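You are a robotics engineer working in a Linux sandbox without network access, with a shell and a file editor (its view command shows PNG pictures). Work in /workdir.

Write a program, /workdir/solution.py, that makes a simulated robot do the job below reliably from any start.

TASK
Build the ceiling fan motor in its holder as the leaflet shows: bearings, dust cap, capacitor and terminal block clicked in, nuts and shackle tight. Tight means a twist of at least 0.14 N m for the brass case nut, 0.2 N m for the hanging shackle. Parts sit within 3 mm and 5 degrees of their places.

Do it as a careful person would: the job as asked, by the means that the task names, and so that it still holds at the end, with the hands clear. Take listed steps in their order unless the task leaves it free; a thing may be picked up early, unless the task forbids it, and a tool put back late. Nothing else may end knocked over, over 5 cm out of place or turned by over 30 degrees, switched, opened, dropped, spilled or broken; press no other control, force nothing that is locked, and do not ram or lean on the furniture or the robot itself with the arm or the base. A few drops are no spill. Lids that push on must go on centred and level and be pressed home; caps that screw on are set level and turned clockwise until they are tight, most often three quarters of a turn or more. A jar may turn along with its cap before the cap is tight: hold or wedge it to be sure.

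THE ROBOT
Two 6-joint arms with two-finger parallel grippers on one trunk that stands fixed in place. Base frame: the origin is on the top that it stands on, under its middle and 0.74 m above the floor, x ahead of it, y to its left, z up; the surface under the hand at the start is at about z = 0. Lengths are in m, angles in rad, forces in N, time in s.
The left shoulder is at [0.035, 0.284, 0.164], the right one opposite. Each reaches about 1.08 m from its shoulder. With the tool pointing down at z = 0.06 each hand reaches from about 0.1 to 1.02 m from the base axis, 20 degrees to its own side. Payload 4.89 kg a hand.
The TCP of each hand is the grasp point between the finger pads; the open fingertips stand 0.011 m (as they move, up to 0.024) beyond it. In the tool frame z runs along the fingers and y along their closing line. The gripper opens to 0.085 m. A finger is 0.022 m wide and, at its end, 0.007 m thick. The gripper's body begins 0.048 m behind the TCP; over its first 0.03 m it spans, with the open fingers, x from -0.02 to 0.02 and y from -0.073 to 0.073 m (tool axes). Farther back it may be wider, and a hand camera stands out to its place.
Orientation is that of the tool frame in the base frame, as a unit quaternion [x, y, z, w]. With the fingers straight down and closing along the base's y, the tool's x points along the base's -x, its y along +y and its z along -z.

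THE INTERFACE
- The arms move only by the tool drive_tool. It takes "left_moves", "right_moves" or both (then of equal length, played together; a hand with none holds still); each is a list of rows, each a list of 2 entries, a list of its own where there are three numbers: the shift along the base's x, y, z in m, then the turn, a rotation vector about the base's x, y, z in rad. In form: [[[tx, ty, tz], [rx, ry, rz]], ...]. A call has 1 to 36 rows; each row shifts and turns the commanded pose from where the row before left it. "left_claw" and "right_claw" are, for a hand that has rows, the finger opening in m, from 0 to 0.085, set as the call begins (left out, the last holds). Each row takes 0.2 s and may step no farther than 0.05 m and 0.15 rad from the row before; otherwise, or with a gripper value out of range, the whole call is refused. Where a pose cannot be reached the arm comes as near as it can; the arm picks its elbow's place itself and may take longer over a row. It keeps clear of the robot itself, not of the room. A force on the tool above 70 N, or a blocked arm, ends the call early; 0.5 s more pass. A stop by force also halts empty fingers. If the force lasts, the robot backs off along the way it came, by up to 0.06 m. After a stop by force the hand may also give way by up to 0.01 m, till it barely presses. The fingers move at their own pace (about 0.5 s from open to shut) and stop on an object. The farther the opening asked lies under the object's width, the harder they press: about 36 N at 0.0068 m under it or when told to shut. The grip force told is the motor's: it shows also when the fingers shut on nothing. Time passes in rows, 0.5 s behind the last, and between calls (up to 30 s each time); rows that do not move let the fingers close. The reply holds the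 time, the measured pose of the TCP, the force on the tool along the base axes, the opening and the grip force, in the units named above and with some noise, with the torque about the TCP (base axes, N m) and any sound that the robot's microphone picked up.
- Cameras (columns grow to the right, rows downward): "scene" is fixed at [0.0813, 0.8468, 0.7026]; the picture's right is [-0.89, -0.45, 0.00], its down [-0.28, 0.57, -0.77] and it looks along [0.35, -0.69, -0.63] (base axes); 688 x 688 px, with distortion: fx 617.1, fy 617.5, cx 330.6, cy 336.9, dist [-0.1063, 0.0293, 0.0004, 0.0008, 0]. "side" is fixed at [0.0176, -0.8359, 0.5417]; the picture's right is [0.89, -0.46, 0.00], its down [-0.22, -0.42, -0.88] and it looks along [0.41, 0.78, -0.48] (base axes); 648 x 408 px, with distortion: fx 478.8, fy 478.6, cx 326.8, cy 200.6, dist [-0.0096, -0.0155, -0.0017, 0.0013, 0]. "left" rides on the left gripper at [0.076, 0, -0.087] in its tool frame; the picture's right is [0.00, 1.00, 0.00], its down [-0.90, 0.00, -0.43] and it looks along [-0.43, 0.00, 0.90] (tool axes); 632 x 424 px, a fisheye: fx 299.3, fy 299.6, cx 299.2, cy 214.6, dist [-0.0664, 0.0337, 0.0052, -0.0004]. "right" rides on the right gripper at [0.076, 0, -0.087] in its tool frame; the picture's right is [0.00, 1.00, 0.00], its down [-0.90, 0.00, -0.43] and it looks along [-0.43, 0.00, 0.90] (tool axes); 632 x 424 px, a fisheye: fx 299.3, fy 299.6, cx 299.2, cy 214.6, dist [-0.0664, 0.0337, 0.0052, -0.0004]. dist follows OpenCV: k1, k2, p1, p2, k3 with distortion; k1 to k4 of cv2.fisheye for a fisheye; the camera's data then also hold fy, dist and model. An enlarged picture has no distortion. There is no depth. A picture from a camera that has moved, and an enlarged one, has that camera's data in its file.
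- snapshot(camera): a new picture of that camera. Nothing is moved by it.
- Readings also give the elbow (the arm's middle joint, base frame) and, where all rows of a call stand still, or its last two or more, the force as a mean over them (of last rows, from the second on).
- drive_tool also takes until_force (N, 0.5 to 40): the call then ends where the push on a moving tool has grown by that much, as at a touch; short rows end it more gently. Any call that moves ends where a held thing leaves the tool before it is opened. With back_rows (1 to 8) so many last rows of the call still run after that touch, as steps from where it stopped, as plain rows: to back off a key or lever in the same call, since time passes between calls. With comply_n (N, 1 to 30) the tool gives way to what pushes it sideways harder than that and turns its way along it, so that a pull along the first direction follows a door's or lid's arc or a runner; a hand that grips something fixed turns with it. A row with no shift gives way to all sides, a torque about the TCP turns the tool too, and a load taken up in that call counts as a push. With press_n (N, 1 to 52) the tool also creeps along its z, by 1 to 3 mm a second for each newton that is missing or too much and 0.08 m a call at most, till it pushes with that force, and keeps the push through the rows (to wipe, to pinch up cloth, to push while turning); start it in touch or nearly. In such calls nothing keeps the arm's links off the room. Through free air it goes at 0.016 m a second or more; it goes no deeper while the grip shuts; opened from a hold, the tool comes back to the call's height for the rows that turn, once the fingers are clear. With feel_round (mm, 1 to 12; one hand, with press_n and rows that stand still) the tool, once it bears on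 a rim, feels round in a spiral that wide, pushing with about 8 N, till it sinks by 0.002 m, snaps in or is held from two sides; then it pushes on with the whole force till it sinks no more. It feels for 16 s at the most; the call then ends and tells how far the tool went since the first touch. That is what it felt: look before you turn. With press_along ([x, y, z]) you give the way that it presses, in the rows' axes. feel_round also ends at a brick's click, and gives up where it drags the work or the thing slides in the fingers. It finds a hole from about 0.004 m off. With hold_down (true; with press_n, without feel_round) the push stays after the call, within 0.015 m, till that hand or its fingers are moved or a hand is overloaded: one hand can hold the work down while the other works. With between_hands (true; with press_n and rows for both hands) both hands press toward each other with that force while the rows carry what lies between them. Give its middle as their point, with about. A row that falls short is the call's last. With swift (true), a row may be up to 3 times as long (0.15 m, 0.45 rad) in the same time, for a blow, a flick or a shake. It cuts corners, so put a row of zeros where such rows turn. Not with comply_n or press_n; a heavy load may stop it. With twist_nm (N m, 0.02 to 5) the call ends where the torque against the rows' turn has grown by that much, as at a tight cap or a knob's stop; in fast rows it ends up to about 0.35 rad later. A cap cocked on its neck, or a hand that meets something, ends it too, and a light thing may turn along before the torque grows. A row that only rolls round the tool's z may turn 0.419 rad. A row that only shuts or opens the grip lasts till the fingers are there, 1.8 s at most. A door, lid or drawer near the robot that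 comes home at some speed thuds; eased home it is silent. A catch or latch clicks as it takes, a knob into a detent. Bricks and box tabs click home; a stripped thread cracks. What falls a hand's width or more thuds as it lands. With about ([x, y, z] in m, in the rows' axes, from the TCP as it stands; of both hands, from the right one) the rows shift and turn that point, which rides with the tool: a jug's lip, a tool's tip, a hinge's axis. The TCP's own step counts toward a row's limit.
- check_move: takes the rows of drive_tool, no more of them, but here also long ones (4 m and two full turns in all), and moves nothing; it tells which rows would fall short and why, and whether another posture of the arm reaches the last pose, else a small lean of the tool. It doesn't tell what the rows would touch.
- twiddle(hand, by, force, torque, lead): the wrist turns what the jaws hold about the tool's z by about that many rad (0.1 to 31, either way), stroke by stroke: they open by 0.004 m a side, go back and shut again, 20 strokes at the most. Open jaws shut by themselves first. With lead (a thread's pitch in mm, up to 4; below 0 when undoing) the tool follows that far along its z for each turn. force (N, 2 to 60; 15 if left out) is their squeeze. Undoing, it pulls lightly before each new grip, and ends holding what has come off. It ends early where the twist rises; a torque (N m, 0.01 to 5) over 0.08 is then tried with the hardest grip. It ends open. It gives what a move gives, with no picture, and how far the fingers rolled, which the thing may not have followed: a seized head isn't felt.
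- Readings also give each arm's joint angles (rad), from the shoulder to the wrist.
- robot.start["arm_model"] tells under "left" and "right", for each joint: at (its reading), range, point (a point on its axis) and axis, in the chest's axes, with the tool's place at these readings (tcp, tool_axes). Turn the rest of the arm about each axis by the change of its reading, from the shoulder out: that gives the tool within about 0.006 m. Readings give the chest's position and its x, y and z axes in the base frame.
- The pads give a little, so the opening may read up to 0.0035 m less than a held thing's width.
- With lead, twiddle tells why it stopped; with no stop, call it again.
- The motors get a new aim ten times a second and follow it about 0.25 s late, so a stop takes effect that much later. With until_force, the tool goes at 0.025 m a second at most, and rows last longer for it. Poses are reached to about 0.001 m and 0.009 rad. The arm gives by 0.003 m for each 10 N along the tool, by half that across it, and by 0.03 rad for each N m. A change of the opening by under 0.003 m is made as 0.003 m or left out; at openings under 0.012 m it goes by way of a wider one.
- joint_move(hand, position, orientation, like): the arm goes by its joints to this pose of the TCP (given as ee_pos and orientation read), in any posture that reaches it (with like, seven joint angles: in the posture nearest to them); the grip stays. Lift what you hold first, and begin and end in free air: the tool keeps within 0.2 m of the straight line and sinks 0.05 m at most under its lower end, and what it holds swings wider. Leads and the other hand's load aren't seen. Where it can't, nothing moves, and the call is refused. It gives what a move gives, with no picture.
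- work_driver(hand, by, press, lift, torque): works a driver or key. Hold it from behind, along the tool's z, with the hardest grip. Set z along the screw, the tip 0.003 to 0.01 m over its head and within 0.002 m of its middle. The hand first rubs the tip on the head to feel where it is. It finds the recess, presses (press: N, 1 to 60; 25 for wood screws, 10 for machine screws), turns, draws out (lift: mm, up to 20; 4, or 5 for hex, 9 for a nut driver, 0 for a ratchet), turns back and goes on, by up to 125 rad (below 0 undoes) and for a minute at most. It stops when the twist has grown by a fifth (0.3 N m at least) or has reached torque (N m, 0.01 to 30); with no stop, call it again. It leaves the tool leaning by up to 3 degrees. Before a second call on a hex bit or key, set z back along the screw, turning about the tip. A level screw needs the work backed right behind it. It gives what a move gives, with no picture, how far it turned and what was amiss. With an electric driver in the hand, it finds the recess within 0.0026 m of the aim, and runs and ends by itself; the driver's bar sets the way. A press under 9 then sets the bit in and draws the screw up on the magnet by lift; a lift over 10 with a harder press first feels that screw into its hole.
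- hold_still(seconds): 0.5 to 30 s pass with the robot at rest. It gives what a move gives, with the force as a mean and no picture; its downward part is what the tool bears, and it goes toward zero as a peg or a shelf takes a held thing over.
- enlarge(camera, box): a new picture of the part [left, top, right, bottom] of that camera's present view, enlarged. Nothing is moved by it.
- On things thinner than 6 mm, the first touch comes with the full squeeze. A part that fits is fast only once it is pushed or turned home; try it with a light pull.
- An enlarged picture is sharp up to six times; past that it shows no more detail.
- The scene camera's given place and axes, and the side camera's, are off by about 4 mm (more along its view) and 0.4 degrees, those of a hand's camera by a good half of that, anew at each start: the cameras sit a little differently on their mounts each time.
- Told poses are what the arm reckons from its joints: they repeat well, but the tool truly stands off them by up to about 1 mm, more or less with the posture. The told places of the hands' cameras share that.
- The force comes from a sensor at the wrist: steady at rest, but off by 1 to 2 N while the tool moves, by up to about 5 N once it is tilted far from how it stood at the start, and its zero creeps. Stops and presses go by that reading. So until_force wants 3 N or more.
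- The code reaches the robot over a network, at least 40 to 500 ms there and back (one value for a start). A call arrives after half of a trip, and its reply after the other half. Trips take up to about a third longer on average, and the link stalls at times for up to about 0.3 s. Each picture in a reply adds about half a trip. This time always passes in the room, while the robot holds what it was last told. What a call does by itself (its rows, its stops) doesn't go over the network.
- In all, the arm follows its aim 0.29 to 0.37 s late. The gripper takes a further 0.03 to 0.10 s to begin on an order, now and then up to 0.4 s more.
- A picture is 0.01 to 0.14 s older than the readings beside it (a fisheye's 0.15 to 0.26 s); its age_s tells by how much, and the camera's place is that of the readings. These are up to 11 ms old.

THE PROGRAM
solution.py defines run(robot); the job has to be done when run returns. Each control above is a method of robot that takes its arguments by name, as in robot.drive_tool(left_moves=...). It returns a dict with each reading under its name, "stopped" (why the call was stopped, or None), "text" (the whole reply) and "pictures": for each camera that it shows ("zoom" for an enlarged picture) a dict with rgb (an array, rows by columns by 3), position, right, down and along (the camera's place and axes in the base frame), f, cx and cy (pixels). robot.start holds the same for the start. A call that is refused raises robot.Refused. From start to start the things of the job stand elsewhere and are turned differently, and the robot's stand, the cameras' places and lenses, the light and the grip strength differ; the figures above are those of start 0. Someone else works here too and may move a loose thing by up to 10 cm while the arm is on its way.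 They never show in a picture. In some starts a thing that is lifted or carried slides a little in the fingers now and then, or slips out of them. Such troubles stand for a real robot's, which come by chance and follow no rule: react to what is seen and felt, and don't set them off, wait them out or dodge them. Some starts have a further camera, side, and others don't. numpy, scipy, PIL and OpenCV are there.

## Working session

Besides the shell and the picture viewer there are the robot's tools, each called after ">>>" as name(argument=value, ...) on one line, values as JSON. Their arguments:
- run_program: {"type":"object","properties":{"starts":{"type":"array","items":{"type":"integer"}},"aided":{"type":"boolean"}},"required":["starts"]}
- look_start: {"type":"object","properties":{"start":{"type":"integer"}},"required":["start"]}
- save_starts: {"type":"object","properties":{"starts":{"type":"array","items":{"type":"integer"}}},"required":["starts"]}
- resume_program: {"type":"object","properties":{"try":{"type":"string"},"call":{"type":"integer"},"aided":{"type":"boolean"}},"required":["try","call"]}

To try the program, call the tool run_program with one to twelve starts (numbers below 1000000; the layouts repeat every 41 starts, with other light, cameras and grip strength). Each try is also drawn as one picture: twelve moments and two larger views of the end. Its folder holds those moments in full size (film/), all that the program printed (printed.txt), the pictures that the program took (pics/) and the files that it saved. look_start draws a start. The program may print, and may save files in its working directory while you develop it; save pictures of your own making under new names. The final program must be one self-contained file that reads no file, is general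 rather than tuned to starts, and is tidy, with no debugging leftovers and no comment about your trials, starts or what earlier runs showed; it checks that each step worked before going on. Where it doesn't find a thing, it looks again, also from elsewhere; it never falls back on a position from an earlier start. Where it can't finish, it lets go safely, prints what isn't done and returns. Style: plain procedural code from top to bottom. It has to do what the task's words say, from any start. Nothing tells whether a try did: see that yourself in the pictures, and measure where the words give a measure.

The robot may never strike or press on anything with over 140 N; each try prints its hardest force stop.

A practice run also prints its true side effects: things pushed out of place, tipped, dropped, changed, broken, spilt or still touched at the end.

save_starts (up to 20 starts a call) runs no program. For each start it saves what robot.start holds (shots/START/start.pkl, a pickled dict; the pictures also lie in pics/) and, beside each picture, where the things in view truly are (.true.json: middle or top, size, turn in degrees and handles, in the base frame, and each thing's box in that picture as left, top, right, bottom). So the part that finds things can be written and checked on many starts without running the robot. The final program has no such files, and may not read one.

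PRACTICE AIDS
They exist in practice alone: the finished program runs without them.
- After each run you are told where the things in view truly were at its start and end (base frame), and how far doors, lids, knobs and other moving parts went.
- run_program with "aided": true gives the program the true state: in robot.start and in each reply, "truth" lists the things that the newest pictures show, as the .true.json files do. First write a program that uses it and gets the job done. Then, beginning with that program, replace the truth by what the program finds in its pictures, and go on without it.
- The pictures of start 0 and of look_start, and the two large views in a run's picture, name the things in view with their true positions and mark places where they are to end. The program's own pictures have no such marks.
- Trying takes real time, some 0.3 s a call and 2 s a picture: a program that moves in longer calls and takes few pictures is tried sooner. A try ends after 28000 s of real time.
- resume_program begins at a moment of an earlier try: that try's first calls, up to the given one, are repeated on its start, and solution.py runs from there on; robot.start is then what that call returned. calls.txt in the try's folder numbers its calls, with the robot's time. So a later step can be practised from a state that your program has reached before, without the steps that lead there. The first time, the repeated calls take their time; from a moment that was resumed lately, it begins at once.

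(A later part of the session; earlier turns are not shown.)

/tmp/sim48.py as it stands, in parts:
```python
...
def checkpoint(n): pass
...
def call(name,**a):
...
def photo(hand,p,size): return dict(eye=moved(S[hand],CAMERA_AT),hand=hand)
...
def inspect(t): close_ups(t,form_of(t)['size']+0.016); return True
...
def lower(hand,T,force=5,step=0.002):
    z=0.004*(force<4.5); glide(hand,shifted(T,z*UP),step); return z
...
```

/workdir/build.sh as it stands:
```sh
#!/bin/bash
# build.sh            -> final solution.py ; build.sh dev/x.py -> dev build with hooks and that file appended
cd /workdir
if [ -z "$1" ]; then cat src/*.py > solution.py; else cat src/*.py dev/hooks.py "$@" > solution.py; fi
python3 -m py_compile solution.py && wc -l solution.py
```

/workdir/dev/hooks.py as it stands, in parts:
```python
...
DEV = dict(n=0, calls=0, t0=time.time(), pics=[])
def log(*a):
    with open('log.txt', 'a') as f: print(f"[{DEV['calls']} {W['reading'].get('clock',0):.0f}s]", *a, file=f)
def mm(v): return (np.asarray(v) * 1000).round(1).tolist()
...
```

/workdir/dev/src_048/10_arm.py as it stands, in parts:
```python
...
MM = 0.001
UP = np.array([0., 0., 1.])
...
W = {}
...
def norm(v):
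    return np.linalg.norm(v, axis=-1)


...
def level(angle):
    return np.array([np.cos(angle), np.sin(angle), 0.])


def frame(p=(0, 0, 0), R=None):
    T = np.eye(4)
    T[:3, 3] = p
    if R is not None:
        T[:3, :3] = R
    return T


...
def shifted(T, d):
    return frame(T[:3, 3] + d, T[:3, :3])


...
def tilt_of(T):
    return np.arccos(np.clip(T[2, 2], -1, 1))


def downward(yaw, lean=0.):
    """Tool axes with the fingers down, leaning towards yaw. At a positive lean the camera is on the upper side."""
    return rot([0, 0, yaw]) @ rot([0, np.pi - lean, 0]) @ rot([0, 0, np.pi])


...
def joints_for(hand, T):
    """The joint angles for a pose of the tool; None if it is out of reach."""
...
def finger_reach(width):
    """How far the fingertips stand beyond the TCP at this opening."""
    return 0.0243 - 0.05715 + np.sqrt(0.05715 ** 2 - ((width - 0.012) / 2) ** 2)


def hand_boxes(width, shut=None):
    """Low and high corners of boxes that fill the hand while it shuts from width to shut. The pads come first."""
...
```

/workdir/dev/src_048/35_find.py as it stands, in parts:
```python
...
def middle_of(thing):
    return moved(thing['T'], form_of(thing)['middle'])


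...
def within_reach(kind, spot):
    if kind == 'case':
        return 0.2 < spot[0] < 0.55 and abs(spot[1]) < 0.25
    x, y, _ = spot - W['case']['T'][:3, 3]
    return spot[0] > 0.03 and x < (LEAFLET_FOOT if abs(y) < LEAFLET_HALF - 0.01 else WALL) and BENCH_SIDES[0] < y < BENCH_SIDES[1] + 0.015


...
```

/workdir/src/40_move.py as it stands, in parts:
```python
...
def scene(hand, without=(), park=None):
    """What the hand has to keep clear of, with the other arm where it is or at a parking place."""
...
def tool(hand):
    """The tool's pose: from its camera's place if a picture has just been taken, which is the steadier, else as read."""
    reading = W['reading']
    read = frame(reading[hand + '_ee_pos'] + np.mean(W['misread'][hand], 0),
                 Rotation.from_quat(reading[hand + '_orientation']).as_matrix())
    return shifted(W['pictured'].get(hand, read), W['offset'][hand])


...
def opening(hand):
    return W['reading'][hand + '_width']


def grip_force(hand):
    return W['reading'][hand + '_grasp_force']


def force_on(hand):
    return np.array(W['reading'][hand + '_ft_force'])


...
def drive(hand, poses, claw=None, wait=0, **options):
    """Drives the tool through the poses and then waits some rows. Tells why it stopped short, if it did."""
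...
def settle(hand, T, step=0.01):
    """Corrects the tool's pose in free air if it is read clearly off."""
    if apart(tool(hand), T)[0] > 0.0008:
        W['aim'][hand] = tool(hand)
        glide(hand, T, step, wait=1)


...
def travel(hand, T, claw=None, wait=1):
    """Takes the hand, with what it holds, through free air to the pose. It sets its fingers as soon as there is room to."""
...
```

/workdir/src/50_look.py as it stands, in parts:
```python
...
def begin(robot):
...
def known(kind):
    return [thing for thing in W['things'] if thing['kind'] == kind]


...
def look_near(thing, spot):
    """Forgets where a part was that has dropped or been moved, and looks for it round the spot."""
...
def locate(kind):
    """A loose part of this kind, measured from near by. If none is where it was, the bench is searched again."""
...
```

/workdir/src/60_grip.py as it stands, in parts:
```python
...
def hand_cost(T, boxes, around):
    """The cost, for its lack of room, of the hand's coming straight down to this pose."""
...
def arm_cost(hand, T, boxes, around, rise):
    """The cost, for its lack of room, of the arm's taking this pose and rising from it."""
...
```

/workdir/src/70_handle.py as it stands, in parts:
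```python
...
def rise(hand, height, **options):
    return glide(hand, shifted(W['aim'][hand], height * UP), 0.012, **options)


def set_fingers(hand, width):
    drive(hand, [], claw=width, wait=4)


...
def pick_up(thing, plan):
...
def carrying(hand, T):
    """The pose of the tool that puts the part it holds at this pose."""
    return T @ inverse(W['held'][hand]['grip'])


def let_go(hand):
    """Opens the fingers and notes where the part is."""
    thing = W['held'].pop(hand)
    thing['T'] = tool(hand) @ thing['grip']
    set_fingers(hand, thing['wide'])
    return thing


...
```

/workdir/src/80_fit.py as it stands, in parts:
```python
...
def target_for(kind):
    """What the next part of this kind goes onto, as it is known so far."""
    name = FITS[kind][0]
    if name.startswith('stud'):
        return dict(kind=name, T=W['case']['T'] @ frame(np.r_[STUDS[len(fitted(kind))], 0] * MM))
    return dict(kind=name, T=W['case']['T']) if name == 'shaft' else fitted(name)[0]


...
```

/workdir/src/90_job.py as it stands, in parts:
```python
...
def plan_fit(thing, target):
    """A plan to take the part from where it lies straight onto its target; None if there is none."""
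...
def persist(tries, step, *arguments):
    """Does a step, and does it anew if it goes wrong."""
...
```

```bash
cd /workdir && cat dev/e20.py; echo ------; cat dev/e21.py; echo -----; cut -c1-260 runs/038_start0/log.txt | grep -v drive_tool | head -70
```

```text
def run(robot):
  try:
    begin(robot); persist(3, survey); checkpoint('survey')
    s = int(os.getcwd().split('_start')[-1])
    thing = locate('washer'); plan = plan_fit(thing, target_for('washer')); hand = plan['hand']
    pick_up(thing, plan)
    spot = free_spots(thing)[hand][0][1]
    def drop():
        T = frame(spot + 0.03 * UP, (tool(hand) @ thing['grip'])[:3, :3]); travel(hand, carrying(hand, T))
        lower(hand, shifted(W['aim'][hand], -0.04 * UP), 4, 0.002); rise(hand, 0.0015); let_go(hand); rise(hand, 0.04)
    drop(); checkpoint('dropped')
    tries = {0: [(0, .0003, 0, (.0175, .0135)), (0, 0, 6, (.0175, .0135)), (0, 0, 0, (.0175, .0135)), (0, -.001, 0, (.0175, .0135, 0))],
             2: [(30, .0003, 0, (.0175, .0135)), (30, 0, 6, (.0175, .0135)), (15, 0, 0, (.0175, .0135)), (50, 0, 0, (.0175, .0135))]}[s]
    for lean, up, press, claws in tries:
        look_near(thing, spot); thing = min(known('washer'), key=lambda t: norm(middle_of(t) - spot))
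        ok = inspect(thing); log('TRY', lean, up, press, claws, ok, round(thing['score'], 2), mm(middle_of(thing)), deg(tilt_of(thing['T'])))
        R = downward(np.pi, np.radians(lean)); c = middle_of(thing) * (1, 1, 0)
        T = frame(c - R @ (-0.011 if lean else 0, 0, finger_reach(0.016)) + (level(np.pi) * -0.002 if lean else 0), R)
        if lean and (T[:3, 3] + R @ (0.011, 0, finger_reach(0.016)))[2] < -1e-4: log('wrong corner')
        travel(hand, shifted(T, 0.02 * UP), claw=0.02, wait=2)
        glide(hand, shifted(T, 0.005 * UP)); settle(hand, shifted(T, 0.005 * UP))
        z = lower(hand, shifted(T, -0.004 * UP), 4, 0.0005) - 0.004; drive(hand, [], wait=3)
        log('touch', mm(z), mm((tool(hand) - T)[:3, 3]), force_on(hand))
        if up: rise(hand, up, wait=2)
        log('ready', mm((tool(hand) - T)[:3, 3]), force_on(hand))
        for claw in claws:
            if press: drive(hand, [], claw=claw, wait=5, press_n=press, press_along=[0, 0, -1])
            else: set_fingers(hand, claw)
            log('closed', mm(claw), mm(opening(hand)), grip_force(hand), mm((tool(hand) - T)[:3, 3]), force_on(hand))
        photo(hand, c, 0.02)
        rise(hand, 0.045, wait=2); p = photo(hand, c + 0.045 * UP, 0.02)
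        log('lifted', p['name'], mm(opening(hand)), grip_force(hand))
        if opening(hand) > 0.0143:
            rise(hand, 0.1); rise(hand, -0.1, wait=2); log('shaken', mm(opening(hand)), grip_force(hand))
            lower(hand, T, 4, 0.002)
        set_fingers(hand, 0.024); rise(hand, 0.04)
  except Exception: log('FATAL', traceback.format_exc())
------
def run(robot):
  try:
    restore(robot); hand = 'right'
    thing = min(known('washer'), key=lambda t: t['T'][2, 3]); spot = middle_of(thing) * (1, 1, 0)
    for lean, roll_, press, claws in [(0, 0, 25, (.0175, .0143)), (0, 0, 45, (.0175, .0135)), (0, 0, 25, (0,)), (0, 0, 10, (0,)), (0, 0, 0, (0,)), (8, 0, 25, (.0175, .0135)), (0, 4, 15, (.0175, .0135))]:
        look_near(thing, spot); thing = min(known('washer'), key=lambda t: norm(middle_of(t) - spot))
        ok = inspect(thing); log('TRY', lean, roll_, press, claws, ok, round(thing['score'], 2), mm(middle_of(thing)), deg(tilt_of(thing['T'])))
        R = downward(np.pi, np.radians(lean)) @ rot([np.radians(roll_), 0, 0]); c = middle_of(thing) * (1, 1, 0)
        T = frame(c - R @ (0, 0, finger_reach(0.016)), R)
        travel(hand, shifted(T, 0.02 * UP), claw=0.022, wait=2)
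        glide(hand, shifted(T, 0.005 * UP)); settle(hand, shifted(T, 0.005 * UP))
        z = lower(hand, shifted(T, -0.004 * UP), 4, 0.0005) - 0.004
        if press: drive(hand, [], wait=8, press_n=press, press_along=[0, 0, -1])
        log('ready', mm((tool(hand) - T)[:3, 3]), force_on(hand))
        for claw in claws:
            if press: drive(hand, [], claw=claw, wait=5, press_n=press, press_along=[0, 0, -1])
            else: set_fingers(hand, claw)
            log('closed', mm(claw), mm(opening(hand)), grip_force(hand), mm((tool(hand) - T)[:3, 3]), force_on(hand))
        photo(hand, c, 0.02)
        rise(hand, 0.045, wait=2); p = photo(hand, c + 0.045 * UP, 0.02)
        log('lifted', p['name'], mm(opening(hand)), grip_force(hand))
        if opening(hand) > 0.0143 or 0.001 < opening(hand) < 0.004:
            rise(hand, 0.1); rise(hand, -0.1, wait=2); log('shaken', mm(opening(hand)), grip_force(hand))
            lower(hand, T, 4, 0.002)
        set_fingers(hand, 0.024); rise(hand, 0.04)
  except Exception: log('FATAL', traceback.format_exc())
-----
[67 201s] found near washer 0.86 [605.2, -290.8, 0.8]
[71 209s] TRY 0 0 25 (0.0175, 0.0143) True 0.83 [605.3, -290.8, 1.4] 5.2
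[75 223s] ready [-0.1, -0.3, -1.0] [-7.2  0.3 25.1]
[76 226s] closed 17.5 16.0 3.7 [0.4, -0.0, -0.4] [-6.6  1.7 25.3]
[77 228s] closed 14.3 15.6 35.8 [1.1, -0.3, -0.6] [-4.2 -1.5 26.2]
[81 232s] lifted p030 14.0 0.1
[85 240s] found near washer 0.87 [605.7, -291.6, 0.8]
[89 248s] TRY 0 0 45 (0.0175, 0.0135) True 0.84 [606.1, -291.7, 1.0] 0.0
[93 261s] ready [0.5, 0.6, -0.5] [-13.8   0.6  44.8]
[94 263s] closed 17.5 16.8 2.8 [1.8, -0.5, -0.4] [ 0.2 -0.2  0.3]
[95 264s] closed 13.5 14.0 0.0 [2.4, -0.3, 1.1] [-0.2 -0.4  1.8]
[98 267s] lifted p035 14.0 0.1
[102 274s] found near washer 0.86 [606.1, -289.2, 0.8]
[106 282s] TRY 0 0 25 (0,) True 0.84 [606.0, -289.3, 1.0] 0.0
[111 298s] ready [0.3, 0.9, -1.0] [-7.6  0.  25.4]
[112 300s] closed 0 15.2 34.9 [1.4, 0.5, -0.7] [-3.9 -0.7 24.1]
[116 304s] lifted p040 0.0 28.5
[120 312s] found near washer 0.87 [606.7, -283.8, 0.8]
[124 320s] TRY 0 0 10 (0,) True 0.84 [606.8, -284.0, 1.0] 0.0
[128 333s] ready [0.1, -0.1, -0.7] [-3.4  0.  10.7]
[129 336s] closed 0 14.8 35.4 [0.8, 0.1, -0.7] [-3.1  0.4 11. ]
[133 340s] lifted p045 0.0 28.4
[137 347s] found near washer 0.87 [607.7, -288.0, 0.8]
[141 355s] TRY 0 0 0 (0,) True 0.8 [607.6, -288.0, 1.0] 0.0
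[144 366s] ready [-0.2, 0.1, -0.7] [-0.2  0.1  1. ]
[145 368s] closed 0 14.4 36.0 [-0.1, 0.1, -0.4] [0.2 0.4 1.7]
[149 372s] lifted p050 0.0 28.8
[153 379s] found near washer 0.86 [607.3, -294.5, 0.8]
[157 387s] TRY 8 0 25 (0.0175, 0.0135) True 0.79 [607.2, -294.8, 1.0] 0.0
[161 400s] ready [0.0, 0.3, 0.8] [-8.8 -0.1 24.1]
[162 403s] closed 17.5 16.8 3.3 [0.6, 0.1, 1.0] [-9.8  0.  26.6]
[163 405s] closed 13.5 11.3 10.4 [1.3, 0.6, 1.1] [-6.   1.4 25.5]
[167 409s] lifted p055 13.7 0.0
[171 416s] found near washer 0.86 [607.1, -294.4, 0.8]
[175 424s] TRY 0 4 15 (0.0175, 0.0135) True 0.82 [606.9, -294.4, 1.0] 0.0
[179 438s] ready [0.5, 0.6, -0.0] [-3.4  2.3 15.3]
[180 440s] closed 17.5 17.9 1.3 [0.3, 1.6, 0.2] [-3.3  3.6 15. ]
[181 442s] closed 13.5 14.8 2.4 [0.7, 2.6, 0.1] [-2.7  6.1 14.6]
[184 445s] lifted p060 14.0 0.1
```

```bash
cd /workdir && for s in 0 2; do cut -c1-200 runs/037_start$s/log.txt | grep -v drive_tool | grep -A70 dropped | grep -v "found near" ; done; R=037 python3 dev/show.py 4 330 2:$(grep lifted runs/037_start2/log.txt | sed -n 2p | sed 's/.*lifted p0*\([0-9]*\).*/\1/') 2>&1 | tail -1; cat dev/show.py
```

```text
[65 196s] == checkpoint dropped real 197s cpu 28s
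[71 209s] TRY 0 0.0003 0 (0.0175, 0.0135) True 0.91 [605.4, -291.0, 1.0] 0.0
[75 222s] touch -0.5 [-0.1, -0.3, -0.5] [-0.1  0.4  0.9]
[76 224s] ready [-0.1, -0.3, -0.5] [0.  0.2 0.7]
[77 226s] closed 17.5 17.2 0.0 [-0.1, -0.3, -0.5] [0.  0.4 0.8]
[78 227s] closed 13.5 13.3 0.0 [0.1, 0.1, 1.2] [-0.7  0.   5.4]
[81 230s] lifted p030 13.3 0.2
[89 245s] TRY 0 0 6 (0.0175, 0.0135) True 0.91 [605.8, -288.4, 1.0] 0.0
[93 258s] touch -0.7 [-0.3, 0.1, -0.7] [0.1 0.2 1.1]
[93 258s] ready [-0.3, 0.1, -0.7] [0.1 0.2 1.1]
[94 260s] closed 17.5 17.9 0.0 [0.2, -0.1, -0.6] [-1.3  0.2  5.4]
[95 262s] closed 13.5 13.7 0.0 [0.7, -0.4, 1.3] [ 0.4 -0.1  0.9]
[98 265s] lifted p035 13.7 0.0
[106 280s] TRY 0 0 0 (0.0175, 0.0135) True 0.91 [606.3, -289.5, 1.0] 0.0
[110 293s] touch -0.6 [0.0, -0.2, -0.6] [-0.3  0.2  0.7]
[110 293s] ready [0.0, -0.2, -0.6] [-0.3  0.2  0.7]
[111 295s] closed 17.5 16.8 0.1 [0.0, -0.2, -0.5] [-0.4  0.5  0.4]
[112 297s] closed 13.5 13.7 0.4 [0.6, -0.6, 1.0] [-1.1  0.2  4.2]
[115 300s] lifted p040 13.7 0.0
[123 315s] TRY 0 -0.001 0 (0.0175, 0.0135, 0) True 0.91 [606.4, -290.1, 1.0] 0.0
[127 327s] touch -0.6 [-0.1, -0.1, -0.6] [0.2 0.5 1. ]
[128 329s] ready [-0.1, -0.1, -0.7] [-0.4  0.3  3.3]
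[129 331s] closed 17.5 17.5 0.4 [-0.1, 0.2, -0.6] [-0.5  1.3  3.8]
[130 333s] closed 13.5 12.9 0.0 [0.1, -0.1, 1.3] [-0.2  0.1  1.4]
[131 335s] closed 0 0.0 28.2 [0.1, -0.1, 1.3] [-0.2  0.3  0.5]
[135 339s] lifted p045 0.0 28.2
[65 196s] == checkpoint dropped real 200s cpu 28s
[71 207s] TRY 30 0.0003 0 (0.0175, 0.0135) True 0.93 [440.8, -484.9, 0.6] 4.4
[75 218s] touch -0.6 [-0.5, -0.3, -0.6] [0.  0.3 0. ]
[76 219s] ready [-0.5, -0.3, -0.6] [ 0.4  0.4 -0.5]
[77 221s] closed 17.5 16.8 0.1 [-0.5, -0.3, -0.5] [ 0.2  0.3 -0.2]
[78 223s] closed 13.5 13.9 0.1 [-0.4, -0.3, -0.3] [-0.3 -0.3  0.7]
[81 226s] lifted p030 13.9 0.1
[89 239s] TRY 30 0 6 (0.0175, 0.0135) True 0.93 [440.5, -485.0, 1.0] 0.0
[93 250s] touch -0.4 [0.3, -0.2, -0.4] [0.5 1.6 0.4]
[93 250s] ready [0.3, -0.2, -0.4] [0.5 1.6 0.4]
[94 252s] closed 17.5 16.8 0.1 [0.4, -0.2, -0.4] [-0.7  1.7  6.1]
[95 254s] closed 13.5 13.3 2.7 [0.8, -0.3, -0.3] [0.2 1.6 6.1]
[98 257s] lifted p035 14.8 0.0
[100 264s] shaken 14.8 0.1
[109 284s] TRY 15 0 0 (0.0175, 0.0135) True 0.93 [439.6, -485.4, 0.9] 4.4
[114 296s] touch -0.3 [-0.4, 0.7, -0.3] [0.2 0.4 0.2]
[114 296s] ready [-0.4, 0.7, -0.3] [0.2 0.4 0.2]
[115 298s] closed 17.5 17.2 0.2 [-0.3, 0.8, -0.2] [0.1 0.  0.3]
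[116 299s] closed 13.5 13.6 1.2 [0.1, 0.7, 0.3] [0.3 0.9 2.9]
[119 302s] lifted p040 13.3 0.0
[127 316s] TRY 50 0 0 (0.0175, 0.0135) True 0.93 [439.2, -484.7, 1.0] 0.0
[131 328s] touch -0.2 [0.0, -0.5, -0.2] [1.3 1.7 0.3]
[131 328s] ready [0.0, -0.5, -0.2] [1.3 1.7 0.3]
[132 329s] closed 17.5 17.2 0.1 [0.0, -0.5, -0.2] [0.6 1.8 0. ]
[133 331s] closed 13.5 13.3 0.1 [0.0, -0.5, -0.1] [0.9 1.6 0. ]
[136 334s] lifted p045 13.3 0.1
import sys,cv2,numpy as np
# show.py cols size start:n ... (run prefix in env R)
import os
cols,size=int(sys.argv[1]),int(sys.argv[2]); ims=[]
for a in sys.argv[3:]:
    s,n=a.split(':'); d=s if '_' in s else f"{os.environ.get('R','036')}_start{s}"
    im=cv2.imread(f'/workdir/runs/{d}/p{int(n):03d}.jpg'); im=(255*(cv2.resize(im,(size,size),interpolation=3)/255.)**.8).astype(np.uint8)
    cv2.putText(im,a,(2,14),0,.5,(0,255,255),1); ims.append(im)
while len(ims)%cols: ims.append(0*ims[0])
cv2.imwrite('/workdir/dev/m.png',np.vstack([np.hstack(ims[i:i+cols]) for i in range(0,len(ims),cols)]))
```

```bash
cd /workdir && cat > dev/e60.py <<'E'
def washer_truth(near):
    c = [np.array(t.get('middle', t.get('centre'))) for t in DEV['last'].get('truth', []) if 'washer' in t['name']]
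    return min(c, key=lambda p: norm(p - near)) if c else None
def run(robot):
  try:
    begin(robot); persist(3, survey); checkpoint('survey')
    s = int(os.getcwd().split('_start')[-1]); rng = np.random.default_rng(s)
    thing = locate('washer'); plan = plan_fit(thing, target_for('washer')); hand = plan['hand']
    pick_up(thing, plan)
    tree = cKDTree(scene(hand, [thing])['points'][:2].T)
    grid = np.array([(x, y, 0) for x in np.arange(0.3, 0.55, 0.01) for y in np.arange(-0.48, -0.15, 0.01)])
    grid = grid[[within_reach('part', g + (0.06, 0, 0)) and within_reach('part', g - (0, 0.06, 0)) for g in grid]]
    spot = grid[np.argmax(tree.query(grid[:, :2])[0])]
    T = frame(spot + 0.03 * UP, (tool(hand) @ thing['grip'])[:3, :3]); travel(hand, carrying(hand, T))
    lower(hand, shifted(W['aim'][hand], -0.04 * UP), 4, 0.002); rise(hand, 0.0015); let_go(hand); rise(hand, 0.04)
    thing['T'] = frame(spot); checkpoint('dropped')
    for n in range(10):
        if s % 3 == 0:
            lean, ahead, press = rng.choice([0, 0, 3]), rng.choice([11, 8, 5, 3]), rng.choice([0, 0, 8, 20])
            claw = rng.choice([15.6, 15.2, 14.8, -3, -8])
        else:
            lean, ahead, press = rng.choice([10, 20, 30, 45, 55]), rng.choice([-1, 0, 0, 1]), rng.choice([0, 0, 6, 15])
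            claw = rng.choice([0, 0, 12, 10, -6])
        if not inspect(thing):
            look_near(thing, spot); thing = min(known('washer'), key=lambda t: norm(middle_of(t) - spot)); inspect(thing)
        c = middle_of(thing) * (1, 1, 0); around = scene(hand, [thing]); best = []
        for yaw in np.pi + np.arange(12) * np.pi / 6:
            R = downward(yaw, np.radians(lean))
            T = frame(c - R @ (-0.011, 0, finger_reach(0.016)) - level(yaw) * ahead * MM, R)
            best.append((hand_cost(shifted(T, 0.002 * UP), hand_boxes(0.024), around) + arm_cost(hand, T, hand_boxes(0.024), around, 0.05) + 0.05 * abs(joints_for(hand, T)[5] if joints_for(hand, T) is not None else 9), T))
        cost, T = min(best, key=lambda b: b[0])
        if cost == np.inf or tilt_of(thing['T']) > 0.2 and tilt_of(thing['T']) < 2.9: log('skip', cost); continue
        try: travel(hand, shifted(T, 0.012 * UP), claw=0.021, wait=2)
        except Trouble as e: log('skip', e); continue
        settle(hand, shifted(T, 0.012 * UP))
        z = lower(hand, shifted(T, -0.004 * UP), 3.5, 0.0007) - 0.004
        if press: drive(hand, [], wait=7, press_n=int(press), press_along=[0, 0, -1])
        out = [f"TRY lean {lean} at {ahead} press {press} claw {claw} | z {(tool(hand) - T)[2, 3] * 1000:.1f} F {force_on(hand)[2]}"]
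        def note(w): out.append(f"{w} {opening(hand) * 1000:.1f} {grip_force(hand)}N z {(tool(hand) - T)[2, 3] * 1000:.1f} F {force_on(hand)[2]}")
        if claw < 0:
            r = call('twiddle', hand=hand, by=-0.15, force=float(-claw), lead=-0.5); W['aim'][hand] = tool(hand); out.append(str(r['stopped'])[:50])
        elif press: drive(hand, [], claw=claw * MM, wait=3, press_n=int(press), press_along=[0, 0, -1])
        else: drive(hand, [], claw=claw * MM, wait=2)
        note('shut')
        drive(hand, [shifted(W['aim'][hand], h * UP) for h in (0.004, 0.008, 0.012)]); note('up')
        drive(hand, [], wait=15); note('held')
        p = photo(hand, c + 0.006 * UP, 0.02); w = washer_truth(c)
        out.append(f"{p['name']} truth {None if w is None else mm(w - c)}")
        log(' | '.join(out))
        if w is not None and w[2] > 0.005: lower(hand, T, 4, 0.002)
        set_fingers(hand, 0.024); rise(hand, 0.04)
        if w is not None: thing['T'] = frame(w * (1, 1, 0))
  except Exception: log('FATAL', traceback.format_exc())
E
./build.sh dev/e60.py
```

```text
2585 solution.py
```

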